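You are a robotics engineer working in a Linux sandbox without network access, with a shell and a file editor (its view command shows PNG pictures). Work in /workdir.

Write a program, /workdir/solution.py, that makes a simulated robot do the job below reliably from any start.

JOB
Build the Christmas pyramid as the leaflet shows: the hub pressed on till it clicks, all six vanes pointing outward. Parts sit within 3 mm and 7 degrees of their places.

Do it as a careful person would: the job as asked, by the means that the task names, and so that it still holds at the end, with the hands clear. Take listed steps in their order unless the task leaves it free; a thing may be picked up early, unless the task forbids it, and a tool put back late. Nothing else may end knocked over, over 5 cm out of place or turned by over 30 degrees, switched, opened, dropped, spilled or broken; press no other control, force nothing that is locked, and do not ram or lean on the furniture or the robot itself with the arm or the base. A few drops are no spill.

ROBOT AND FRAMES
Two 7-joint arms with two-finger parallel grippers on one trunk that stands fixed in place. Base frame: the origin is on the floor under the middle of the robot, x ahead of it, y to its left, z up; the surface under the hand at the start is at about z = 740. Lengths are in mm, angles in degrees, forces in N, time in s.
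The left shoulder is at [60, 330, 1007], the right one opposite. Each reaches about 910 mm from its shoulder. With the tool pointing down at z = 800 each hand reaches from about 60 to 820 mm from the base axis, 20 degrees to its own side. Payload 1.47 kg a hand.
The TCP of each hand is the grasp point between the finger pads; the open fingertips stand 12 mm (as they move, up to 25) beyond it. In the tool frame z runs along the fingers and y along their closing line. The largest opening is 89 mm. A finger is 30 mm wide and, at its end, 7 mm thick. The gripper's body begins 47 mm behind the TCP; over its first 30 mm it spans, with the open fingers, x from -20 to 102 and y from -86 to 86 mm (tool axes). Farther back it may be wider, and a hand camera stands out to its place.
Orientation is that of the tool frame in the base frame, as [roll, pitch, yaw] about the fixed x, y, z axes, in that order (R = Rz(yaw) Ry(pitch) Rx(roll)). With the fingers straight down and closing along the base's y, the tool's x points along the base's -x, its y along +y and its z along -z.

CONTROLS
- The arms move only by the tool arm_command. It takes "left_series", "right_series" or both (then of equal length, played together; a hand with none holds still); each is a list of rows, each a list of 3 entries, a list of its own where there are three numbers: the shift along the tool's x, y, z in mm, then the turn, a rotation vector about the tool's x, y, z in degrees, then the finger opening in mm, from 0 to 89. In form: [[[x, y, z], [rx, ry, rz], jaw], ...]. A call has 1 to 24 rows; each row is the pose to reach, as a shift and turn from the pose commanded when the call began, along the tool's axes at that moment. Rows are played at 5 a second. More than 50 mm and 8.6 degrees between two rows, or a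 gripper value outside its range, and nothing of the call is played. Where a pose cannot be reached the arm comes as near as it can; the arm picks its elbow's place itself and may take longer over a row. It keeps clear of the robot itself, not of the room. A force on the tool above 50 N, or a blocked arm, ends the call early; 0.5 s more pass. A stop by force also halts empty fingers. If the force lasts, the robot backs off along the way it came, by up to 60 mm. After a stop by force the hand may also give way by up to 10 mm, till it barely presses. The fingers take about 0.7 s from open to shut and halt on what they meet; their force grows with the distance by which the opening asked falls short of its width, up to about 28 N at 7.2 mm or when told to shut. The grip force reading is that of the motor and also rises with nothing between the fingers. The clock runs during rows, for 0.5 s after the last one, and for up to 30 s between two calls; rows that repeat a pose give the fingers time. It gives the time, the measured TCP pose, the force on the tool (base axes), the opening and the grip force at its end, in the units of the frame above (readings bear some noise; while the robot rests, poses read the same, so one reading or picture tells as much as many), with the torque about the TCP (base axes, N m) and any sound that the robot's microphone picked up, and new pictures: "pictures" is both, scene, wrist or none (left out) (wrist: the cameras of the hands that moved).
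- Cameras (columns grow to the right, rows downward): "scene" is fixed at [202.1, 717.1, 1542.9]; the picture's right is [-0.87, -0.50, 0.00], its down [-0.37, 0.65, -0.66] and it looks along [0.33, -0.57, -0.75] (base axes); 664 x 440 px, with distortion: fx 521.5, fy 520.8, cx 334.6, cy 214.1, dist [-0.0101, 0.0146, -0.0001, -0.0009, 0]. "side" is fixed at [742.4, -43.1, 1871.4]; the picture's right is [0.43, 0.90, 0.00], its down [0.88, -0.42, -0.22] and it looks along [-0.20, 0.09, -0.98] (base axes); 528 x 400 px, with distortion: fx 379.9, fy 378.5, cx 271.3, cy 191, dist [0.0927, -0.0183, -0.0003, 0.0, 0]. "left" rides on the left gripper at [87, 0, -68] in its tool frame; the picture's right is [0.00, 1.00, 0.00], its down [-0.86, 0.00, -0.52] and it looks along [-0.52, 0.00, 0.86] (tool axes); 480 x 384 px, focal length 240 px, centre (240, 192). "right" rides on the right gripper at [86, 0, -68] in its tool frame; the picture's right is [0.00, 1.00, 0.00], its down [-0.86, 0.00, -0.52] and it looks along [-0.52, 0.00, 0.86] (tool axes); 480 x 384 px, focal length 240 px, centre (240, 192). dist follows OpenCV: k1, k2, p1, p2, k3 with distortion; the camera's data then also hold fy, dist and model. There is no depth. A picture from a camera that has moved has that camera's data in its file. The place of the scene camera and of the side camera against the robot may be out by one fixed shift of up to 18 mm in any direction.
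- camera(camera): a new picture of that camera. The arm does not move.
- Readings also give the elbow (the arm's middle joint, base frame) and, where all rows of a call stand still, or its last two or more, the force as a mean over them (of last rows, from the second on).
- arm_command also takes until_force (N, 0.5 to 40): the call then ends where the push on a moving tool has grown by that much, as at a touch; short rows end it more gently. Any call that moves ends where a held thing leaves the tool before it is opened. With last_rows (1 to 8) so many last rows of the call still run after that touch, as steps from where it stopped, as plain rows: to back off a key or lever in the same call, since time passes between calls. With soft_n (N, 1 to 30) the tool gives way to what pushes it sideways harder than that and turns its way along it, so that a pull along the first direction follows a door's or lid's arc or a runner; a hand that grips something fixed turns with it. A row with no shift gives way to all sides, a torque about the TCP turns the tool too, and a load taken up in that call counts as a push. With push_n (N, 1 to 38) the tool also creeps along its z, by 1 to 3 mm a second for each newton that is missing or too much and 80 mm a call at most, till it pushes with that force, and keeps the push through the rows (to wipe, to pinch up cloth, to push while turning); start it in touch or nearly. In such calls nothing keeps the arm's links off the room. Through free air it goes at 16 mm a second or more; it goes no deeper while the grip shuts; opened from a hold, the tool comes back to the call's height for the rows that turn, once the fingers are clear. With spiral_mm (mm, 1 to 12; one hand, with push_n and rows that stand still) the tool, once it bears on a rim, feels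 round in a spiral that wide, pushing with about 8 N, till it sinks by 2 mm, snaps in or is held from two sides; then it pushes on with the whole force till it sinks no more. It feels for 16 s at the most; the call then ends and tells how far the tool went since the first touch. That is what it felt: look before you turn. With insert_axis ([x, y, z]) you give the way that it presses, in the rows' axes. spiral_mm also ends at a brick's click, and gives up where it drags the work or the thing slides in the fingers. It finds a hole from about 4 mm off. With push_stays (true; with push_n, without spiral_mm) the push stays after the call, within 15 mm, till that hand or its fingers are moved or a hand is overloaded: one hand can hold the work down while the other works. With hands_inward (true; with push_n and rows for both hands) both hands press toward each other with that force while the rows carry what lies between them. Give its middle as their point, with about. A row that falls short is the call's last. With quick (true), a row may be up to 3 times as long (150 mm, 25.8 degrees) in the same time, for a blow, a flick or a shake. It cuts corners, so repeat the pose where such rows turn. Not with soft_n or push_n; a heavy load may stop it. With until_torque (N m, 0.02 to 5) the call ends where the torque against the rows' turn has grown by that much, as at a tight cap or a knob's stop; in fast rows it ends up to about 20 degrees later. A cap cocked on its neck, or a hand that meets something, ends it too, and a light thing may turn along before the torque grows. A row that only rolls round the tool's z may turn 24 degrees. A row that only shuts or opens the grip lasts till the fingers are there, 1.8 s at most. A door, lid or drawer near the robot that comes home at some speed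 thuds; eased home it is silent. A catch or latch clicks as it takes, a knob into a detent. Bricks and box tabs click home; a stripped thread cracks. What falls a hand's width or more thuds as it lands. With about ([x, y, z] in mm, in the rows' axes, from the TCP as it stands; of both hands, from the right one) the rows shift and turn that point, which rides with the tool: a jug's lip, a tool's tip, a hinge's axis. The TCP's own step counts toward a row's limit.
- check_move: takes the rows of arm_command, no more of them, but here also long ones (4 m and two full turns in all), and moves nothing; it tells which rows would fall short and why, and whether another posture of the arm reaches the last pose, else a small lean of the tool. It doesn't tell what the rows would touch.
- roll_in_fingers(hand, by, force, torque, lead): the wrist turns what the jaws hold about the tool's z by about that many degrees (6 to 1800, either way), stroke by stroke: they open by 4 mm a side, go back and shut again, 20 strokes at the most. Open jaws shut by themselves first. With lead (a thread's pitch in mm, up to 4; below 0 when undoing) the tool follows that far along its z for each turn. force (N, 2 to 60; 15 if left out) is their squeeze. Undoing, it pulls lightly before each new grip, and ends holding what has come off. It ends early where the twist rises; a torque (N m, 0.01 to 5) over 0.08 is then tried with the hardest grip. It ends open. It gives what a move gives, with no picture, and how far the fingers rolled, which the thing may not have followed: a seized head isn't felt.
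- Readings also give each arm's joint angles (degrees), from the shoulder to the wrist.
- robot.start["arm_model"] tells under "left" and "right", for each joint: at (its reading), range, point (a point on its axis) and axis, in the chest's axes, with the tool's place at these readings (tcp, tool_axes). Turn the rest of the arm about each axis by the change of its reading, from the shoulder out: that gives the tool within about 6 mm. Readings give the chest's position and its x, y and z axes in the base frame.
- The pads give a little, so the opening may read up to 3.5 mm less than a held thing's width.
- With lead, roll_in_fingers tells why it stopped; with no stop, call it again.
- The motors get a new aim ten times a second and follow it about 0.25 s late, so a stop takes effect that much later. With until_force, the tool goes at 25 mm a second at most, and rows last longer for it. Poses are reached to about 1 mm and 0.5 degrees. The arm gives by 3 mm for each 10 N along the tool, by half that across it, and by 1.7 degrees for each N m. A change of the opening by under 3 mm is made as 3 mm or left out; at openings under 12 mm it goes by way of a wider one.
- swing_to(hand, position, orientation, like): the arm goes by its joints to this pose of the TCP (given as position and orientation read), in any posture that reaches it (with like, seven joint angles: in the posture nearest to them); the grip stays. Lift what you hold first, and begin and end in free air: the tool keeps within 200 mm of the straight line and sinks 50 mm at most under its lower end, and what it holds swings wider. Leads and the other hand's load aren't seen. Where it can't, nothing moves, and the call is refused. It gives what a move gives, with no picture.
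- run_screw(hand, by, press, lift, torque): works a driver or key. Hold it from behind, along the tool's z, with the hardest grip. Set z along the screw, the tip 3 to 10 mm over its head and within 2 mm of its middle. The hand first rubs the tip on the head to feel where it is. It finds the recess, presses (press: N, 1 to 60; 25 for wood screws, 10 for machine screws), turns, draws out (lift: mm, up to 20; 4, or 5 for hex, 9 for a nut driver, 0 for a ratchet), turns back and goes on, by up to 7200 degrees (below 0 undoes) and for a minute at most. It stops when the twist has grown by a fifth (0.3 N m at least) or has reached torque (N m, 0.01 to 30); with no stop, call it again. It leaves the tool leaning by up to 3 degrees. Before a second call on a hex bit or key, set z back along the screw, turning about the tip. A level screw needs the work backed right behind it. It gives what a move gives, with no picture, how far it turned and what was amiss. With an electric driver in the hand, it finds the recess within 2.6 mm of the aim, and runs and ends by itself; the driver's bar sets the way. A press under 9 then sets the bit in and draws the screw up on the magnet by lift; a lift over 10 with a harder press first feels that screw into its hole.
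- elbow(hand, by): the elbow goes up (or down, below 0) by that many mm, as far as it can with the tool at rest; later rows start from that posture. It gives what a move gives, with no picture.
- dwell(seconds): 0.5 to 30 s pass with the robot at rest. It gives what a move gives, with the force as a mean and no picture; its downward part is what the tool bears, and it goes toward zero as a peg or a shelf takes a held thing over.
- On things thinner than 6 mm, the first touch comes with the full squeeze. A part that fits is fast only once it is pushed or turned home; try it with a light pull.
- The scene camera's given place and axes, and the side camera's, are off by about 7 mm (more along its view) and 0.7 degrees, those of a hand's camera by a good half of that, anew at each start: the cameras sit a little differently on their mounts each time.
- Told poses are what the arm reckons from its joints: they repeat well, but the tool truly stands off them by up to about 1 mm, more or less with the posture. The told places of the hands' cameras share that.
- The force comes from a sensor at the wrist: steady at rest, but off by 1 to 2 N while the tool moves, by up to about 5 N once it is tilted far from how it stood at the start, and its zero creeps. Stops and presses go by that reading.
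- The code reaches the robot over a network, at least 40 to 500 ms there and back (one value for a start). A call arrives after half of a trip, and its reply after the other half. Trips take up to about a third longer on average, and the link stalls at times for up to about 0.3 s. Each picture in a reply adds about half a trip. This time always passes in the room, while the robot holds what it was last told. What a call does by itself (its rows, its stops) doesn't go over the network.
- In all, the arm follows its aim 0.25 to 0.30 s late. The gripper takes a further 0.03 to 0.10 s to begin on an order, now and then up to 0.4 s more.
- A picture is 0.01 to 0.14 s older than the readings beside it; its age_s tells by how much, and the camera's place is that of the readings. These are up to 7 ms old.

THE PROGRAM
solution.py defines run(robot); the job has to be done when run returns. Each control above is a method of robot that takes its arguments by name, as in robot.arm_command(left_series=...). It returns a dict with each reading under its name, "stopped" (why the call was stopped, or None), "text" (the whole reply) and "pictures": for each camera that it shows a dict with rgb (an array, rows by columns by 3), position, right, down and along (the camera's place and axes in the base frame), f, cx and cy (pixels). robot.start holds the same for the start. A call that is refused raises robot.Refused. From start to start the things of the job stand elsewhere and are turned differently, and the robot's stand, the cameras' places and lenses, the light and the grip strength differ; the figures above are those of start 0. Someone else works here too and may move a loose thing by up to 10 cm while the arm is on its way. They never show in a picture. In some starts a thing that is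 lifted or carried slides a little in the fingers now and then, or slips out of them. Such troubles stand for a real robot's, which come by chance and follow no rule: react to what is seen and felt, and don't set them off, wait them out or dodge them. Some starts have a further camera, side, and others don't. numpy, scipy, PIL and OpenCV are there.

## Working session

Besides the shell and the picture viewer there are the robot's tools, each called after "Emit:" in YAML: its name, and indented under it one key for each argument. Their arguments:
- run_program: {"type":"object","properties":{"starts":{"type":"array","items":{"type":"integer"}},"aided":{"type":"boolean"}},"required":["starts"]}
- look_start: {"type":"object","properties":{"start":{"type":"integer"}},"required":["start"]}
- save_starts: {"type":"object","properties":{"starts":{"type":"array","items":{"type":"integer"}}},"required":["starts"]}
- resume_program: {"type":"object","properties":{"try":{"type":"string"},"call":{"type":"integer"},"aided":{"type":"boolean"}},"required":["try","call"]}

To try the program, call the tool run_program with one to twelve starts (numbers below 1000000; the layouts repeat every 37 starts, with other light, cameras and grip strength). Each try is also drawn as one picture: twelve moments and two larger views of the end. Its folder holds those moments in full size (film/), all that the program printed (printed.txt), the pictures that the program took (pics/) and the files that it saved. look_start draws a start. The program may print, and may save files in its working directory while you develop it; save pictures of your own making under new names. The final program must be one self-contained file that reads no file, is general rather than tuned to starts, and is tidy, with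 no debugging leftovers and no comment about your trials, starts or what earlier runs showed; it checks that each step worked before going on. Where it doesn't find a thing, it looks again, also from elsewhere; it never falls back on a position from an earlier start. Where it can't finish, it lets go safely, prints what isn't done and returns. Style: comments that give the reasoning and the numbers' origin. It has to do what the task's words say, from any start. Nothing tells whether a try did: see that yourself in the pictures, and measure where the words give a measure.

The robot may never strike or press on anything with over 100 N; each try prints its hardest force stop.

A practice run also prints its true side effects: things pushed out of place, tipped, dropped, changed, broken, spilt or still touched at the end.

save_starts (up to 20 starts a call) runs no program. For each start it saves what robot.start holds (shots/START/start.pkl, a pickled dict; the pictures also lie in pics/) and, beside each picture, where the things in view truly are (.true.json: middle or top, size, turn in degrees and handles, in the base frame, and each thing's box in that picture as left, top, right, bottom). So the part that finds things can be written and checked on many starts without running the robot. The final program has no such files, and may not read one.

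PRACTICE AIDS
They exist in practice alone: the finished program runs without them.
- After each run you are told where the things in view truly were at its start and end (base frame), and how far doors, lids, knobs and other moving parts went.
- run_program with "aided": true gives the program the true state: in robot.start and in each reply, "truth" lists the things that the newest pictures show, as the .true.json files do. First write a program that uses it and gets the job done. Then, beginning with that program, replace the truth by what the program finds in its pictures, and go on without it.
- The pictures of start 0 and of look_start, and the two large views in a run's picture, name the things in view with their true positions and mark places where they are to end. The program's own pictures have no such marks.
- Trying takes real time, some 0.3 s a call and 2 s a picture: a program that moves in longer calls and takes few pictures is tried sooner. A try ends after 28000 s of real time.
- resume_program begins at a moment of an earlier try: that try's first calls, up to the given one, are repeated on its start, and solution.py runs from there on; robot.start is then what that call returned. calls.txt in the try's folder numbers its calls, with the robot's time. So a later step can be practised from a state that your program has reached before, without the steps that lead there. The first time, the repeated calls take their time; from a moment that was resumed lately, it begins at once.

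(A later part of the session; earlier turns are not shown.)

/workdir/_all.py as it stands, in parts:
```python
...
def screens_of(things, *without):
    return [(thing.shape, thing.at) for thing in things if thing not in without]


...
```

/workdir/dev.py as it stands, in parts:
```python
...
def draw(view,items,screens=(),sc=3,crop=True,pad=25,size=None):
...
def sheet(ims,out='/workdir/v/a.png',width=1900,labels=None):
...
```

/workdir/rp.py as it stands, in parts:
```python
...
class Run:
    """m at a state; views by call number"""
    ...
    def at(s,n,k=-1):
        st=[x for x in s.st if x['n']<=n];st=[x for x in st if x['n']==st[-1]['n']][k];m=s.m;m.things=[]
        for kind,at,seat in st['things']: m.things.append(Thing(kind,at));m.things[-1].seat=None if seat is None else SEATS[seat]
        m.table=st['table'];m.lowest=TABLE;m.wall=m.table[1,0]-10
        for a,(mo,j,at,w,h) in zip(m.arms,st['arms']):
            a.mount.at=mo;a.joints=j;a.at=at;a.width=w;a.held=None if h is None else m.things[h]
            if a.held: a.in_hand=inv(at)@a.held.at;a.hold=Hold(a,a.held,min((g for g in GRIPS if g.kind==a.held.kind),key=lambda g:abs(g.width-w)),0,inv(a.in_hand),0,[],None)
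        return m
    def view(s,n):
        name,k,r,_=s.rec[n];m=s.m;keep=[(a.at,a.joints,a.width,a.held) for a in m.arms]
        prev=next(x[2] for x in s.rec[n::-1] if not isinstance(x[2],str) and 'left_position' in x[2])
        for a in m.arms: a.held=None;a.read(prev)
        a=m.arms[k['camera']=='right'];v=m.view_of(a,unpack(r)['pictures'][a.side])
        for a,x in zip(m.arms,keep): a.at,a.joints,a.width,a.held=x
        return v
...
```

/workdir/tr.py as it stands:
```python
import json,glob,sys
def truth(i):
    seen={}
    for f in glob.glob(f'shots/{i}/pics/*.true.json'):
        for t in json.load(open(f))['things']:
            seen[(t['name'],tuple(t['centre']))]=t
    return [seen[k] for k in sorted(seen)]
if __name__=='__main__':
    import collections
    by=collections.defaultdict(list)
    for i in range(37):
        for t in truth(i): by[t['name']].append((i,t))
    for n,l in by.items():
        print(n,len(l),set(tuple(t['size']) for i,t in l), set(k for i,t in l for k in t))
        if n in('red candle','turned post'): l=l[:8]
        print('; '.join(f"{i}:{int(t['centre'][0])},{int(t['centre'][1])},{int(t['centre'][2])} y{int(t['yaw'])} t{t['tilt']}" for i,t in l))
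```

```bash
cd /workdir && sed -n 178,345p src/p7_plan.py; sed -n 455,556p src/p7_plan.py
```

```text
    """

    spare = 0.5  # a plan leaves this much more room in a seat, since no grasp comes out quite as planned
    roll = np.eye(4)  # how the part turns, in its own frame, while the fingers shut

    def __init__(self, arm, part, grip, lean, grasp, weakness, rough, obstacles):
        self.arm, self.part, self.grip, self.lean, self.grasp = arm, part, grip, lean, grasp
        self.weakness, self.rough, self.obstacles = weakness, rough, obstacles
        self.least = min((end.cost for end in rough), default=np.inf)

    @cached_property
    def end(self):
        rough, best = [end for end in self.rough if not end.hopeless], None
        ends = reach(self.arm, [(end.at, end.seat) for end in rough], self.grasp) if rough else []
        for end, like in sorted(((end, like) for end, like in zip(ends, rough) if end), key=lambda pair: pair[0].cost):
            if best and best.cost < end.cost + 0.2:
                break
            end.cost += self.tightness(end)
            like.hopeless = end.hopeless
            if end.cost < (best.cost if best else np.inf):
                best = end
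        return best

    @property
    def cost(self):
        return self.end.cost if self.end else np.inf

    def tightness(self, end):
        """The cost of the gaps on the ways into and out of an end; infinite if one is too small."""
        def gap(things, way, distances, opening):
            smallest = 8
            for distance in distances:
                if smallest > LEAST_GAP:
                    smallest = things.hand_gap(pose(way * distance) @ end.tool, opening, smallest)
            return smallest

        obstacles, grip, chain = self.obstacles, self.grip, self.arm.chain
        opening = grip.release if end.seat else grip.opening
        spare = self.spare if end.seat else min(self.spare, 0)
        least = gap(obstacles, Z, (0,), opening) - spare
        end.hopeless = least < -9 or obstacles.ball_gaps(chain.balls(end.joints)[:, :-6]).min() < -12
        if least < LEAST_GAP or end.hopeless:
            return np.inf
        least = min(least if end.seat else ROOMY, gap(obstacles, Z, (4, 14, 28, end.rise), grip.width) - spare)
        if least < LEAST_GAP:
            return np.inf
        own = Obstacles([Thing(self.part.kind, end.at @ inv(self.roll))], np.inf, -np.inf)
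        room = -np.inf
        for way in (end.way_out, unit(end.way_out + Z), Z):
            if room < min(least, 4):
                more = min(gap(obstacles, way, (4, 12, 25, BACK), opening), 3 * gap(own, way, (0, 10, 25), opening) - 2)
                if more > room + 0.5:
                    room, end.way_out = more, way
        least = min(least, room - min(spare, 0))
        if least > LEAST_GAP:
            end.postures = straight_postures(chain, [end.tool, end.ready, end.top], end.joints)
        if end.postures is None:
            return np.inf
        balls = chain.balls(end.postures)
        if obstacles.ball_gaps(balls[:, :-6]).min() < 0 or at_trunk(balls).any():
            return np.inf
        buried = not end.seat and obstacles.load_gap(self.part, pose(18 * Z) @ end.at) < 1.5
        return 1.5 * ramp(least, 7, LEAST_GAP) + 2 * buried


class Taken(Hold):
    """The grasp that an arm has of its part, with the ends at (pose, seat) spots in mind."""

    spare = -0.7

    def __init__(self, arm, spots=(), obstacles=None):
        rough = list(filter(None, reach(arm, spots, inv(arm.in_hand)))) if spots else []
        super().__init__(arm, arm.held, arm.hold.grip, arm.hold.lean, inv(arm.in_hand), 0.0, rough, obstacles)
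        if obstacles is None:
            self.least, self.end = 0.0, End(arm.held.at, None, arm.at, arm.joints, 0.0)


def first_possible(holds):
    """The most promising of the holds that turns out to have room, or None."""
    return next((hold for hold in sorted(holds, key=lambda hold: hold.weakness + hold.least) if hold.end), None)


def straight_postures(chain, tools, like):
    """Postures for poses near one another, if they are so alike that rows lead from one to the next."""
    postures, costs = chain.solve(tools, like, effort=10)
    return postures if np.isfinite(costs).all() and np.abs(postures - postures[0]).max() < 38 else None


class Plan:
    """A hold that picks the part up and one that places it; they meet if they are of different arms."""

    def __init__(self, cost, pick, place, meeting=None):
        self.cost, self.pick, self.place, self.meeting = cost, pick, place, meeting


class Meeting:
    """Where a part changes hands: the taker's grasp, and each arm's tool poses and postures, near and far."""

    def __init__(self, grasp, tools, postures):
        self.grasp, self.tools, self.postures = grasp, tools, postures


class Planner(Watcher):
    """Searches parts, grasps and arms for the carry that is firmest and has the most room."""

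    def __init__(self, robot):
        super().__init__(robot)
        self.trying, self.failed = None, []  # the hold in use, and those with which this part has gone wrong
        self.early_pushes = 0

    def grudge(self, arm, grip, lean):
        """The extra cost of a way that has failed before, so that the next try is another."""
        return sum(0.7 for hold in self.failed if (hold.arm, hold.grip) == (arm, grip) and abs(wrap(hold.lean - lean)) < 25)

    @staticmethod
    def directions(part, arm, poses, seat, grips=GRIPS):
        """For each direction of grasp (grip, lean, yaw), the ends that the arm reaches among the poses."""
        keys = [(grip, lean, yaw) for grip in grips if grip.kind == part.kind for lean in grip.leans for yaw in grip.yaws
                if len(pad_places(grip, lean)[0])]
        grasps = np.repeat([turn(yaw * Z) @ pad_places(grip, lean)[0][0] for grip, lean, yaw in keys], len(poses), 0)
        ends = reach(arm, [(at, seat) for at in poses] * len(keys), grasps)
        found = {key: list(filter(None, ends[k * len(poses):][:len(poses)])) for k, key in enumerate(keys)}
        return {key: rough for key, rough in found.items() if rough}

    def picks(self, part, obstacles=None, grips=PICK_GRIPS, roll=np.eye(4)):
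        """All holds that may pick the part up."""
        at, obstacles, holds = part.at @ roll, (obstacles or self.obstacles(part)).around(part.middle), []
        for sunk in TABLE + np.array((0, BOARD_TOP, BASE_TOP)) - apply(part.at, part.shape.points)[:, 2].min():
            if 0 < sunk < 2.3 and part.tilt > 45:
                at = pose(sunk * Z) @ at  # it is measured as lower than what it lies on
        if not PERIOD[part.kind]:
            # A round part may be given any turn; with a level y, it can be pinched where it lies.
            at = frame(at[:3, 3], np.cross(at[:3, 2], Z if part.tilt > 3 else at[:3, 3] * (1, 1, 0)), at[:3, 2])
        for arm in self.arms:
            for (grip, lean, yaw), rough in self.directions(part, arm, at @ spins(part.kind), None, grips).items():
                roomiest = max(rough, key=lambda end: apply(end.tool, finger_corners(round(grip.opening)))[:, 2].min())
                grudge = self.grudge(arm, grip, lean)
                holds += [Hold(arm, part, grip, lean, turn(yaw * Z) @ grasp, weakness + grudge, rough, obstacles)
                          for grasp, weakness in unlike_grasps(grip, lean, roomiest.at @ turn(yaw * Z), obstacles)]
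        return holds

    def slanted_picks(self, part, obstacles=None):
        """The holds that take a lying vane by the upper edge of its blade."""
        holds = []
        for grip, degrees in itertools.product(EDGE_GRIPS if part.kind == 'vane' else (), range(-48, 49, 12)):
            edge = grip.patch.mean(0)
            if apply(part.at, edge)[2] > apply(part.at, (edge[0], 0, BLADE[2, 3]))[2]:
                roll = turn(degrees * X, edge)
                for hold in self.picks(part, obstacles, [grip], roll):
                    hold.roll, hold.weakness = roll, hold.weakness + abs(degrees) / 25
                    holds.append(hold)
        return holds

    def any_pick(self, parts, obstacles=None):
        """A hold that picks up one of the parts, wherever that is to go; or None."""
        return (first_possible(hold for part in parts for hold in self.picks(part, obstacles))
                or first_possible(hold for part in parts for hold in self.slanted_picks(part, obstacles)))

    def places(self, part, seat, arms):
        """All holds that may put such a part into the seat."""
        at = self.seat_pose(seat)
        obstacles = self.obstacles(part).around(at[:3, 3])
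        return [Hold(arm, part, grip, lean, turn(yaw * Z) @ grasp, weakness + self.grudge(arm, grip, lean), rough, obstacles)
                for arm in arms for (grip, lean, yaw), rough in self.directions(part, arm, at @ spins(part.kind), seat).items()
                for grasp, weakness in unlike_grasps(grip, lean)]

    @staticmethod
    def direct_plan(picks, places):
                return Plan(direct.cost, taken, direct)
        return None

    def in_due_time(self, part):
        """What will stand round a loose part when it is the last of its kind."""
        done, poses = ORDER[:ORDER.index(part.kind) + 1], {'base': self.built('base')[0].at}
        things = [thing for thing in self.things if thing.kind not in done]
        for seat in [seat for seat in SEATS if seat.kind in done]:
            poses[seat.kind] = poses[seat.host] @ seat.on_host
            things.append(Thing(seat.kind, poses[seat.kind]))
        return Obstacles(things, self.wall)

    def endangered(self):
        """Yields the loose parts that could not be gripped once the pyramid has grown beside them."""
        for part in [part for kind in ORDER[1:] for part in self.loose(kind) if not part.stays_free]:
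            near = norm((part.middle - self.built('base')[0].middle)[:2]) < 260
            part.stays_free = not near or bool(self.any_pick([part], self.in_due_time(part)))
            if not part.stays_free:
                yield part

    def out_of_reach(self, part):
        """Whether no hold at all could put such a part into one of its seats."""
        return not all(first_possible(self.places(part, seat, self.arms)) for seat in self.open_seats(part.kind))

    def better_stand(self, part, picks):
        """A hold of a cup, and a shift of the base by that cup that brings the part's seats within reach.

        If there are picks, one of them has to lead to a seat then.
        """
        base = self.built('base')[0]
        stood, rest = base.at, [thing for thing in self.things if thing is not base]
        cups = [Thing('cup', stood @ pose((*cup, 0))) for cup in CUPS]
        over_base = Obstacles(rest, self.wall, TABLE + BASE_TOP + 2.8)
        hold = first_possible(hold for cup in cups for hold in self.picks(cup, over_base, [CUP]))
        around = Obstacles([thing for thing in rest if not thing.seat], self.wall, -np.inf)
        for far, way in itertools.product((25, 35, 45, 65, 90) if hold else (), (180, 155, 205, 130, 230)):
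            shifts = np.outer(np.linspace(0, far, 6), heading(way))
            tools = [pose(shift) @ hold.end.tool for shift in shifts]
            gaps = [min(around.load_gap(base, pose(shift) @ stood), around.hand_gap(tool, CUP.opening))
                    for shift, tool in zip(shifts, tools)]
            postures = straight_postures(hold.arm.chain, [tools[-1], tools[0]], hold.end.joints)
            if min(gaps) < min(gaps[0] - 1, 4) or postures is None:
                continue
            # The last 10 mm of the shift are to spare.
            self.update(base, pose((far - 10) * heading(way)) @ stood)
            enough = not self.out_of_reach(part) and (not picks or self.plan(picks, part.kind))
            self.update(base, stood)
            if enough:
                return hold, shifts[-1]
        return None

    def strokes(self, part):
        """Shifts that would leave a part with more room, the most promising first. They differ from search to search."""
        others, random, found = self.obstacles(part), np.random.default_rng(self.searches), []
        least = min(others.load_gap(part, pose(4 * Z) @ part.at), 2) - 1
        for far, way in itertools.product((35, 60, 100), range(0, 360, 15)):
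            shift = far * heading(way)
            there, steps = part.middle + shift, np.linspace(4 * Z, 4 * Z + shift, 9)
            if (within(there, self.table + [[50], [-50]])
                    and all(others.load_gap(part, pose(step) @ part.at) > least for step in steps)):
                room = min(others.tree.query(there + 8 * Z)[0], 70)
                found.append((0.2 * far - room + 0.1 * norm(there[:2] - (450, 0)) + random.uniform(0, 10), shift))
        return [shift for _, shift in sorted(found, key=lambda pair: pair[0])]

    def pusher(self, part, shift):
        """An arm, two tool poses (behind the part, and before that) and postures to push the part with shut fingers."""
        way, across, points = unit(shift), np.cross(Z, unit(shift)), apply(part.at, part.shape.skin)
        floor = max(points[:, 2].min(), TABLE)
        points = points[points[:, 2] < floor + 16]
        tail, tools = points[points @ way < (points @ way).min() + 3].mean(0), []
        pointings = [-Z, *(np.sin(lean) * heading(a) - np.cos(lean) * Z
                           for lean in np.radians((22, 45, 65)) for a in range(0, 360, 45))]
        for pointing, closing in itertools.product(pointings, (way, -way, across, -across)):
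            tool = frame(0 * Z, closing, pointing)
            corners = apply(tool, finger_corners(0))
            tips = corners[corners[:, 2] < corners[:, 2].min() + 12]
            # The fingertips start 5 mm behind the part's tail, and 2.5 mm over what it lies on.
            place = ((tail @ way - (tips @ way).max() - 5) * way + (tail - tips.mean(0)) @ across * across
                     + (floor + 2.5 - tips[:, 2].min()) * Z)
            tools += [pose(place + aside * across) @ tool for aside in (0, 6, -6)]
        others, everything, tools = self.obstacles(part).around(tail), self.obstacles().around(tail), np.array(tools)
        solved = [(cost + 2 * tool[2, 2], arm, tool, joints) for arm in self.arms
                  for tool, joints, cost in zip(tools, *arm.chain.solve(tools, arm.joints, 0.3)) if np.isfinite(cost)]
        for _, arm, tool, joints in sorted(solved, key=lambda entry: entry[0]):
            way_in = [tool @ pose(-back * Z) for back in (0, BACK, 8, 22)]
            onward = [pose(share * shift) @ tool for share in (0.2, 0.4, 0.6, 0.8, 1)] + [pose(shift) @ at for at in way_in[1:]]
            if (all(everything.hand_gap(at, 0) > LEAST_GAP for at in way_in)
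                    and all(others.hand_gap(at, 0) > LEAST_GAP for at in onward)):
                postures = straight_postures(arm.chain, way_in[:2] + onward[4:6], joints)
                if postures is not None and others.ball_gaps(arm.chain.balls(postures)[:, :-6]).min() > 0:
                    return arm, *way_in[:2], postures
        return None

    def push_plan(self, part):
        """The best stroke that some arm can make, with that arm's poses; or None."""
        for shift in self.strokes(part)[:25]:
            pusher = self.pusher(part, shift)
            if pusher:
                return shift, *pusher
        return None

    def free_spots(self, obstacles, margin):
```

```bash
cd /workdir && grep -n "" runs/031_start159/log.txt | sed -n '/fir t=/,$p' | cut -c1-170 | head -130
```

```text
20:85 fir t=139 cpu 60 2.7 lw21l-15t15(1.0,0.2)-lw21l-15t15(1.0,1.4) [396. 185. 771.] tilt 0
21:91 confirm fir merit 0.84 moved 1.1
22:91 [0.93] [396. 184.5 770.1] tilt 0.4
23:95 confirm fir merit 0.82 moved 0.8
24:95 [0.93] [396.1 184.3 770.4] tilt 0.1
25:98 reach_in short 0.5 [-0.4 0.2 0. ]
26:99 pinch width 20.8 of 20.6 [-0.3 0.3 -0.2]
27:103 held merit 0.84 [ 0.7 0.1 -0.4 0.1 -0. -0. ] width 20.8
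28:103 deliver 1.1 lw21l-15t15(0.0,0.0)-lw21l-15t15(0.0,1.1)
29:107 rotor spindle 0.88 826 [0.9 0.3]
30:107 host [0.88] [ 0.1 -0. -0.1 -0. -0. 0.1] eye [ 92. -159. 149.]
31:114 work [0.95 0.87] slip [ 0.6 0. -0.4 0.1 0.1 -0. ] h 29.3
32:114 line_up off [-0.4 0.2 11.3] [ 0. 0.4 -0. ]
33:119 work [0.95 0.89] slip [ 0.5 0. -0.4 0. 0.2 -0. ] h 18.1
34:119 line_up off [0.4 0.2 5.6] [-0.1 -0.2 -0. ]
35:122 lower to -2.0 got -0.6 [0.5 0.3 2.9]
36:125 work [0.95 0.87] slip [ 0.5 0.1 -0.3 -0. 0.7 0. ] h 0.3
37:130 seated merit 0.90 [ 0.1 -0.3 -0.1] [ 0.4 -0.3 -0. ]
38:130 fir t=214 cpu 81 2.6 rw21l-30t30(0.9,0.3)-rw21l-30t30(0.9,1.3) [306. 379. 770.] tilt 0
39:137 confirm fir merit 0.83 moved 1.6
40:137 [0.92] [306.6 378.5 768.3] tilt 0.1
41:141 confirm fir merit 0.82 moved 0.8
42:141 [0.92] [307. 378.1 768.5] tilt 0.1
43:144 reach_in short 0.7 [-0.5 -0.5 0.3]
44:145 pinch width 20.8 of 20.6 [-0.5 -0.4 0.2]
45:149 held merit 0.81 [-0. 0. -0.2 -0. 0.1 0. ] width 20.8
46:149 deliver 1.0 rw21l-30t30(0.0,0.0)-rw21l-30t29(0.0,1.0)
47:160 work [0.95 0.82] slip [-0. 0. -0.3 0. 0.1 -0. ] h 32.2
48:160 line_up off [ 0.2 0.2 14.2] [-0.2 0.2 -0. ]
49:165 work [0.95 0.85] slip [ 0.1 0.1 -0.5 0. -0.3 -0. ] h 18.0
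50:165 line_up off [-0.7 -0.9 5.5] [-0.1 -0.1 0. ]
51:168 lower to -2.0 got -0.6 [-0.5 -0.3 2.6]
52:171 work [0.9 0.8] slip [ 0.1 0.1 -0.3 0.1 0. -0. ] h 0.0
53:176 seated merit 0.88 [ 0.7 -0.7 -0.2] [-0.1 -0. -0. ]
54:176 fir t=295 cpu 108 4.2 rw21l90t4(0.7,0.4)-rw21l90t90(0.7,3.1) [279. 299. 751.] tilt 94
55:183 confirm fir merit 0.81 moved 4.3
56:183 [0.87 0.31] [279.4 299.5 751.1] tilt 94.2
57:186 confirm fir merit 0.79 moved 4.3
58:186 [0.86 0.31] [279.2 298.9 750.2] tilt 94.1
59:189 reach_in short 0.4 [-0.6 -0.3 0. ]
60:190 pinch width 20.4 of 20.6 [-0.5 -0.4 0. ]
61:194 held merit 0.76 [-0.1 0. -0.2 -0. 0.1 0.2] width 20.4
62:194 deliver 3.4 rw21l90t4(0.0,0.0)-rw21l90t89(0.0,3.4)
63:197 rotor spindle 0.94 786 [1.8 0.5]
64:197 host [0.92] [ 0.4 -0.3 0.4 -0.1 -0.3 -1.3] eye [ 43. 244. 197.]
65:205 peeks 0
66:209 work [0.92 0.8 ] slip [-0.3 0.1 -0. -0. 0. 0.1] h 31.6
67:209 line_up off [ 1.3 -1.8 13.6] [ 0. -0.3 0. ]
68:214 work [0.93 0.84] slip [-0.4 0.1 -0.1 -0. 0. 0. ] h 17.9
69:214 line_up off [ 0.2 -0.1 5.4] [ 0. 0.2 -0. ]
70:217 ! r touch
71:217 lower to -2.0 got 6.9 [-1.1 -2.2 2.3]
72:220 work [0.55 0.77] slip [-0. 0.1 -0.4 0. -0.3 -0.3] h 6.5
73:221 line_up off [ 1.6 1. -2.5] [0.1 0.7 0. ]
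74:225 ! r touch
75:225 lower to -2.0 got 6.7 [-0.3 -0.4 0.8]
76:228 work [0.58 0.75] slip [-0.1 0. -0.3 -0. -0.4 -0.3] h 6.5
77:229 line_up off [ 2. -3.5 -2.2] [1.5 0.3 0. ]
78:233 ! r touch
79:233 lower to -2.0 got 6.5 [-0.2 -0.5 0.9]
80:236 work [0.55 0.76] slip [ 0. 0. -0.5 -0. -0.1 -0.3] h 6.3
81:238 ! r touch
82:238 lower to -4.0 got 6.4 [-0.4 -0.4 1.8]
83:241 work [0.53 0.76] slip [ 0.1 0. -0.3 -0. -0.9 -0.5] h 6.7
84:243 lower to -4.0 got 5.6 [-1. -3.2 16.8]
85:246 work [0.58 0.69] slip [ 1.3 0. -0.6 0. -3.1 -0.3] h 7.8
86:251 seated merit 0.01 [-10. -0.7 7.8] [ 2.3 -3.2 0. ]
87:259 rotor spindle 0.93 3609 [0.2 0.5]
88:259 seated merit 0.15 [-10.2 -0.6 7.6] [ 2.2 -3. -0. ]
89:259 MISHAP the fir is not in its seat
90:259 search ['fir'] [523.82 18.72 808.67]
91:273 refind base 0.80 3612 [0.7 0.1]
92:273 rotor spindle 0.91 2516 [1.3 0.6]
93:273 found; missing []
94:273 rescue fir None False [572. -88. 757.]
95:273 fir t=445 cpu 143 no plan
96:273 MISHAP the fir cannot be gripped where it seems to lie
97:273 search ['fir'] [572.18 -88.14 756.65]
98:286 refind base 0.88 3358 [0.5 0. ]
99:286 rotor spindle 0.92 2419 [0.6 0.2]
100:286 found; missing []
101:286 rescue fir None False [573. -88. 758.]
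102:286 fir t=477 cpu 159 no plan
103:286 MISHAP the fir cannot be gripped where it seems to lie
104:286 search ['fir'] [572.69 -87.67 757.54]
105:300 refind base 0.86 3697 [0.4 0.1]
106:300 rotor spindle 0.94 2671 [0.2 0.4]
107:300 found; missing []
108:300 rescue fir None False [573. -88. 757.]
109:300 fir t=508 cpu 176 no plan
110:300 MISHAP the fir cannot be gripped where it seems to lie
111:300 search ['fir'] [572.51 -88. 757.07]
112:312 refind base 0.83 3871 [1.1 0.2]
113:312 rotor spindle 0.92 2680 [0.8 0.3]
114:312 found; missing []
115:312 rescue fir None False [572. -88. 758.]
116:312 fir t=537 cpu 196 no plan
117:312 MISHAP the fir cannot be gripped where it seems to lie
118:312 search ['fir'] [572.29 -88.17 758.05]
119:324 refind base 0.81 3219 [0.7 0.1]
120:324 rotor spindle 0.89 2407 [0.2 0.5]
121:324 found; missing []
122:324 rescue fir None False [572. -88. 758.]
123:324 fir t=573 cpu 224 no plan
124:324 MISHAP the fir cannot be gripped where it seems to lie
125:324 search ['fir'] [572.46 -87.84 758.01]
126:337 refind base 0.84 3320 [0.8 0. ]
127:337 rotor spindle 0.91 2529 [1.3 0.3]
128:337 found; missing []
129:337 rescue fir None False [572. -88. 757.]
130:337 fir t=613 cpu 244 no plan
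131:337 MISHAP the fir cannot be gripped where it seems to lie
132:337 search ['fir'] [572.48 -87.77 757.4 ]
133:350 refind base 0.89 3371 [0.8 0. ]
134:350 rotor spindle 0.91 2424 [0.9 0.4]
135:350 found; missing []
136:350 rescue fir None False [572. -88. 756.]
137:350 fir t=644 cpu 265 no plan
138:350 MISHAP the fir cannot be gripped where it seems to lie
139:350 search ['fir'] [572.16 -88.29 756.49]
140:364 refind base 0.85 3695 [0.7 0.2]
141:364 rotor spindle 0.94 2678 [0.2 0.4]
142:364 found; missing []
143:364 rescue fir None False [572. -88. 757.]
144:364 fir t=682 cpu 284 no plan
145:364 MISHAP the fir cannot be gripped where it seems to lie
146:364 search ['fir'] [572.27 -88.06 757.41]
147:376 refind base 0.82 3872 [0.8 0.2]
148:376 rotor spindle 0.94 2681 [0.7 0.3]
149:376 found; missing []
```

```bash
cd /workdir && cat > q41.py <<'E'
from rp import *
R=Run('031_start159')
for k,x in enumerate([x for x in R.st if x['n']==273]): print(k,[ (kind,np.round(at[:3,3])) for kind,at,seat in x['things'] if kind=='fir'])
ns=[n for n in range(260,274) if R.rec[n][0]=='camera'];print(ns)
m=R.at(273,0)
R.view(next(i for i in range(8,40) if R.rec[i][0]=='camera'))
m=R.at(273,0)
ims=[]
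F=[t for t in m.things if t.kind=='fir' and not t.seat]
print([(t.middle,t.tilt,t.at[:3,2]) for t in F])
for n in ns:
    v=R.view(n)
    try: ims.append(draw(v,[(t.shape,t.at) for t in F],screens_of(m.things,*F),size=400,pad=70))
    except Exception as e: print(n,e)
sheet(ims,ns)
for t in m.things: print(t.kind,np.round(t.middle),round(t.tilt),t.seat is not None)
E
OMP_NUM_THREADS=1 python q41.py; grep -n "def sheet" -A12 dev.py
```

```text
0 [('fir', array([562.,  43., 771.])), ('fir', array([515.,  74., 771.]))]
1 [('fir', array([562.,  43., 771.])), ('fir', array([514.,  74., 771.]))]
2 [('fir', array([562.,  44., 771.])), ('fir', array([515.,  74., 772.])), ('fir', array([544., -82., 749.]))]
3 [('fir', array([562.,  44., 771.])), ('fir', array([515.,  74., 772.])), ('fir', array([544., -82., 749.]))]
4 [('fir', array([562.,  44., 771.])), ('fir', array([515.,  74., 772.])), ('fir', array([544., -82., 749.]))]
5 [('fir', array([562.,  44., 771.])), ('fir', array([515.,  74., 772.]))]
6 [('fir', array([562.,  44., 771.])), ('fir', array([515.,  74., 772.]))]
[262, 266, 270, 273]
[]
19:def sheet(ims,out='/workdir/v/a.png',width=1900,labels=None):
20-    rows=[[]];w=0
21-    for k,i in enumerate(ims):
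22-        if labels: i=i.copy();cv2.putText(i,str(labels[k]),(2,12),0,.45,(0,0,0),3);cv2.putText(i,str(labels[k]),(2,12),0,.45,(0,255,255),1)
23-        if w+i.shape[1]>width and rows[-1]: rows.append([]);w=0
24-        rows[-1].append(i);w+=i.shape[1]+2
25-    R=[]
26-    for r in rows:
27-        h=max(i.shape[0] for i in r);R.append(np.hstack([cv2.copyMakeBorder(i,0,h-i.shape[0]+2,0,2,0) for i in r]))
28-    w=max(r.shape[1] for r in R)
29-    cv2.imwrite(out,np.vstack([cv2.copyMakeBorder(r,0,0,0,w-r.shape[1],0) for r in R]))
30-def log(*a):
31-    if VERBOSE: print(*a)Traceback (most recent call last):
  File "/workdir/q41.py", line 15, in <module>
    sheet(ims,ns)
    ~~~~~^^^^^^^^
  File "/workdir/dev.py", line 29, in sheet
    cv2.imwrite(out,np.vstack([cv2.copyMakeBorder(r,0,0,0,w-r.shape[1],0) for r in R]))
    ~~~~~~~~~~~^^^^^^^^^^^^^^^^^^^^^^^^^^^^^^^^^^^^^^^^^^^^^^^^^^^^^^^^^^^^^^^^^^^^^^^^
cv2.error: OpenCV(4.12.0) :-1: error: (-5:Bad argument) in function 'imwrite'
> Overload resolution failed:
>  - Expected 'filename' to be a str or path-like object
>  - Expected 'filename' to be a str or path-like object
```

```bash
cd /workdir && cat > q41.py <<'E'
from rp import *
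R=Run('031_start159')
ns=[n for n in range(260,274) if R.rec[n][0]=='camera'];print(ns)
R.view(next(i for i in range(8,40) if R.rec[i][0]=='camera'))
m=R.at(273,4)
ims=[]
F=[t for t in m.things if t.kind=='fir' and not t.seat]
print([(t.middle,t.tilt,t.at[:3,2]) for t in F])
for n in ns:
    v=R.view(n)
    try: ims.append(draw(v,[(t.shape,t.at) for t in F],screens_of(m.things,*F),size=450,pad=50))
    except Exception as e: print(n,e)
sheet(ims)
for t in m.things: print(t.kind,np.round(t.middle),round(t.tilt),t.seat is not None)
E
OMP_NUM_THREADS=1 python q41.py
```

```text
[262, 266, 270, 273]
[(array([572.18, -88.14, 756.65]), np.float64(75.58029672666724), array([ 0.95, -0.2 ,  0.25]))]
leaflet [774.  22. 872.] 0 False
base [529.  45. 761.] 0 False
dark board [ 517. -236.  750.] 0 False
light board [480. 335. 750.] 0 False
spindle [530.  46. 840.] 0 True
hub [ 328. -176.  763.] 0 False
bar [329.   9. 747.] 0 False
post [485. 334. 823.] 0 False
post [477. 275. 823.] 0 False
candle [439. 401. 781.] 0 False
candle [376. 349. 782.] 0 False
candle [368. 290. 782.] 0 False
candle [384. 409. 781.] 0 False
fir [563.  44. 802.] 1 True
fir [515.  75. 802.] 0 True
vane [ 427. -110.  760.] 38 False
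vane [ 665. -245.  750.] 87 False
vane [ 582. -288.  768.] 1 False
vane [ 352. -340.  751.] 86 False
vane [617. -96. 751.] 86 False
vane [605. 192. 749.] 85 False
fir [572. -88. 757.] 76 False
```

View /workdir/v/a.png

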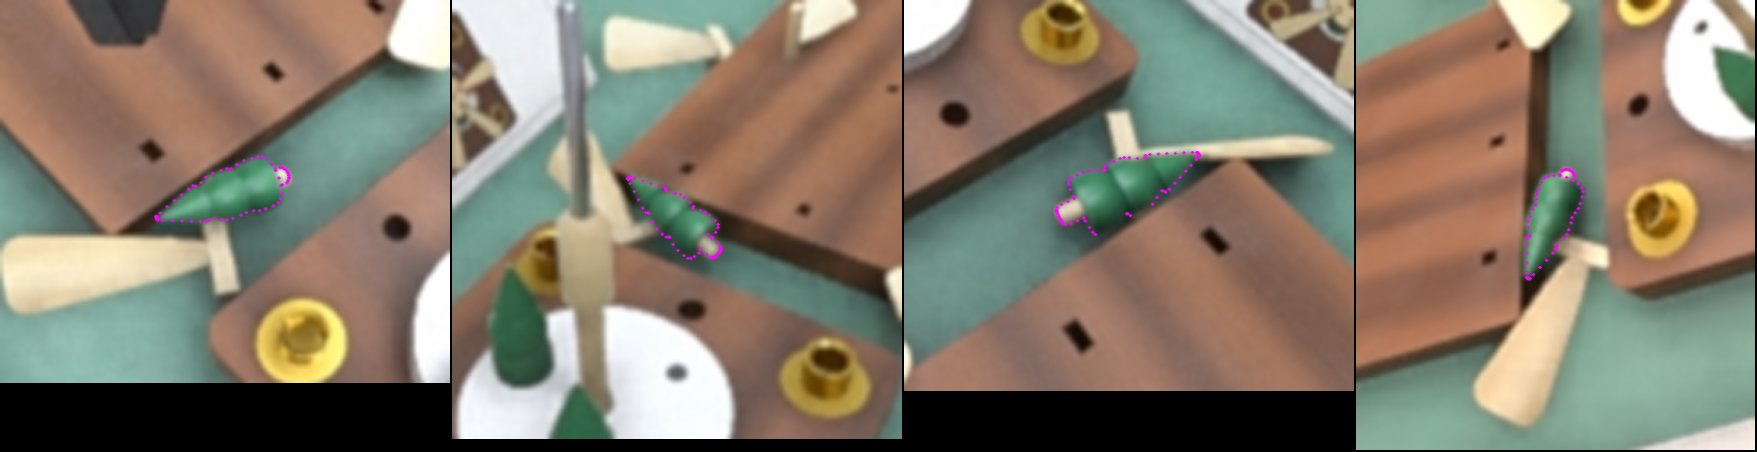

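```bash
cd /workdir && grep -n "def obstacles" -A8 src/*.py; grep -n "class Obstacles" -A75 src/p5_motion.py | head -130; grep -n "def review" -A40 src/p6_stock.py; grep -n "def refind_rotor" -A40 src/p6_stock.py
```

```text
src/p5_motion.py:122:    def obstacles(self, *without):
src/p5_motion.py-123-        held = [arm.held for arm in self.arms]
src/p5_motion.py-124-        return Obstacles([thing for thing in self.things if thing not in (*without, *held)], self.wall)
src/p5_motion.py-125-
src/p5_motion.py-126-    def barriers(self):
src/p5_motion.py-127-        """All that a travelling arm keeps off: the things, and the height that it is to stay over."""
src/p5_motion.py-128-        return [self.obstacles()] + ([Obstacles([], np.inf, self.keep_over)] if self.keep_over else [])
src/p5_motion.py-129-
src/p5_motion.py-130-    @staticmethod
10:class Obstacles:
11-    """Some things as they stand now, with the table, and the wall behind it at x = `wall`."""
12-
13-    def __init__(self, things, wall, lowest=TABLE):
14-        self.wall, self.lowest = wall, lowest
15-        self.points = np.vstack([apply(thing.at, thing.shape.skin) for thing in things] + [np.zeros((1, 3))])
16-        self.columns = self.points.T.copy()
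17-        self.slabs = [(bare_slab(thing.kind), thing.at) for thing in things if thing.kind in SLABS]
18-
19-    @cached_property
20-    def tree(self):
21-        return cKDTree(self.points)
22-
23-    def around(self, point):
24-        """Leaves the gripper's checks to the points within its length of a place, which is quicker."""
25-        self.columns = self.points[norm(self.points - point) < 290].T.copy()
26-        return self
27-
28-    def flat_gaps(self, points):
29-        """Each point's distance from the table, the wall, and the faces of the large things."""
30-        columns = points.reshape(-1, 3).T
31-        gaps = np.minimum(columns[2] - self.lowest, self.wall - columns[0])
32-        for shape, at in self.slabs:
33-            local, near = shape.near(at, columns, ROOMY)
34-            if len(local):
35-                gaps[near] = np.minimum(gaps[near], shape.gaps(local)[:, 0])
36-        return gaps.reshape(points.shape[:-1])
37-
38-    def hand_gap(self, tool, opening, enough=ROOMY):
39-        """How far the gripper is from everything. Its body counts as 4 mm larger than its fingers."""
40-        shape, (corners, extra) = half_hand(round(opening)), hand_corners(round(opening))
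41-        gap = min((self.flat_gaps(apply(tool, corners)) - extra).min(), enough)
42-        local = shape.near(tool, self.columns, gap + 4, mirrored=True)[0]
43-        if len(local):
44-            gap = min(gap, (shape.gaps(local).min(1) - 4 * ramp(fingertip(opening) - local[:, 2], 25, 60)).min())
45-        return gap
46-
47-    def ball_gaps(self, balls):
48-        near = self.tree.query(balls[..., :3], distance_upper_bound=balls[..., 3].max() + ROOMY)[0]
49-        return np.minimum(np.minimum(near, self.flat_gaps(balls[..., :3])) - balls[..., 3], ROOMY)
50-
51-    def load_gap(self, thing, at):
52-        points = apply(at, thing.shape.skin[::3])
53-        return min(self.tree.query(points, distance_upper_bound=ROOMY)[0].min(), self.flat_gaps(points).min())
54-
55-
56-@lru_cache(maxsize=None)
57-def bare_slab(kind):
58-    return Shape([(SHAPES[kind].corners[0], WOOD)])
59-
60-
61-def arm_gaps(balls, others):
62-    """The gap between each posture's balls and the other arm's."""
63-    others = others.reshape(-1, 4)
64-    return (norm(balls[:, :, None, :3] - others[:, :3]) - balls[:, :, None, 3] - others[:, 3]).min((1, 2))
65-
66-
67-def at_trunk(balls):
68-    """Whether a wrist or hand is at the trunk, which lies behind x = 130 and up to 150 mm over the shoulders."""
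69-    return ((balls[:, 6:, 0] - balls[:, 6:, 3] < 130) & (balls[:, 6:, 2] - balls[:, 6:, 3] < 1160)).any(1)
70-
71-
72-def best_way(nodes, clear):
73-    """The quickest way from the first posture to the second by way of others, or None.
74-
75-    A leg is only checked once it lies on the quickest way that is left.
76-    """
77-    queue, reached = [(0.0, 0.0, [0])], set()
78-    while queue:
79-        _, spent, way = heapq.heappop(queue)
80-        here = way[-1]
81-        if here in reached or (here and not clear(nodes[way[-2]], nodes[here])):
82-            continue
83-        if here == 1:
84-            return [nodes[k] for k in way[1:]]
85-        reached.add(here)
378:    def review(self, views, bounds, sure=True):
379-        """Finds the things within bounds that are gone, and forgets them.
380-
381-        Views that are not `sure` only cast doubt on the pyramid, which a search then clears up.
382-        """
383-        held = [arm.held for arm in self.arms]
384-        for thing in [thing for thing in self.things if sure or thing not in self.doubted]:
385-            if thing not in self.things or thing in held or thing.kind == 'leaflet' or self.pinned(thing) or thing.creeps:
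386-                continue
387-            if within(thing.middle, bounds) and self.gone(thing, views):
388-                if thing.kind == 'base' or (thing.seat and not sure):
389-                    self.last_seen = thing.middle
390-                    self.doubted.append(thing)
391-                    return
392-                self.forget(thing)
393-
394-    def find_missing(self, views, bounds, top=TABLE + 60):
395-        """Seeks whatever the kit still lacks, the larger parts first, so that they account for their pixels."""
396-        self.find_slabs(views)
397-        self.find_seated(views)
398-        for kind in MAIN_COLOUR:
399-            if kind == 'post':
400-                self.find_posts_on_board(views)
401-            if self.missing(kind):
402-                self.things += find_parts(kind, self.missing(kind), views, self.things, bounds, top)
403-            if kind == 'spindle':
404-                self.find_creeping(views, bounds)
405-            if kind == 'post':
406-                self.find_post_lying_on_board(views)
407-        for part in [part for kind in ORDER for part in self.loose(kind) if not any(part is arm.held for arm in self.arms)]:
408-            for seat in self.free_seats(part.kind):
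409-                if self.sits(part.kind, part.at, seat):
410-                    self.install(part, seat)
411-
412-    def find_creeping(self, views, bounds):
413-        """Pictures of a creeping spindle do not agree, so it is sought in each alone, the newest first."""
414-        for view in views[::-1]:
415-            if self.missing('spindle'):
416-                found = find_parts('spindle', 1, [view], self.things, bounds, TABLE + 45)
417-                self.things += [spindle for spindle in found if spindle.creeps]
418-
306:    def refind_rotor(self, views):
307-        """The rotor turns at a touch, and without the bar it tips by 3 degrees.
308-
309-        How the hub is turned against the platter is not known for sure, so each is fitted with its own riders.
310-        """
311-        crown = [part for hub in self.built('hub') for part in (hub, *self.riders(hub))]
312-        if crown:
313-            self.refit(crown, views)
314-        poses = [part.at for part in crown]
315-        for spindle in self.built('spindle'):
316-            self.refit([spindle, *self.built('fir')], views)
317-        for part, at in zip(crown, poses):
318-            part.at = at
319-
320-    def refit(self, parts, views):
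321-        """Fits a part that can turn and its riders as a whole."""
322-        def fitted(at):
323-            body = self.body_of(top, 1.5)
324-            body.shape, body.at, body.guess = whole, at, at
325-            return fit(views, [body], screens, COARSE, slack=1.0, spacing=5)[0]
326-
327-        def worth(body):
328-            """Of poses that look alike, the one nearest to the old is believed."""
329-            return merit(body) - 0.1 * ramp(apart(body.at, top.at)[1], 0, 15) - apart(body.at, top.at)[1] / 3000
330-
331-        top, screens = parts[0], screens_of(self.things, *parts)
332-        whole = Shape([(apply(inv(top.at), corners), colour) for part in parts
333-                       for corners, colour in zip(part.pieces(), part.shape.colours)], top.shape.holes)
334-        best = fitted(top.at)
335-        if merit(best) < 0.72 and best.length > 150:
336-            tips = [turn(3.3 * heading(a), top.at[:3, 3]) @ upright(top.at, 0 * Z) for a in range(0, 360, 60)]
337-            best = max([best, *map(fitted, [] if top.square else tips)], key=worth)
338-            half = 180 if len(parts) > 1 else PERIOD[top.kind] // 2
339-            best = max([best, *(fitted(best.at @ turn(yaw * Z)) for yaw in range(-half, half, 12))], key=worth)
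340-        log('  rotor %s %.2f' % (top.kind, merit(best)), '%.0f' % best.length, np.round(apart(top.at, best.at), 1))
341-        if merit(best) > 0.5 and best.length > 150:
342-            self.update(top, best.at)
343-
344-    def find_slabs(self, views):
345-        for kind in ('leaflet', 'base', 'dark board', 'light board'):
346-            found = self.missing(kind) and find_slab(kind, views, self.things, self.table)
```

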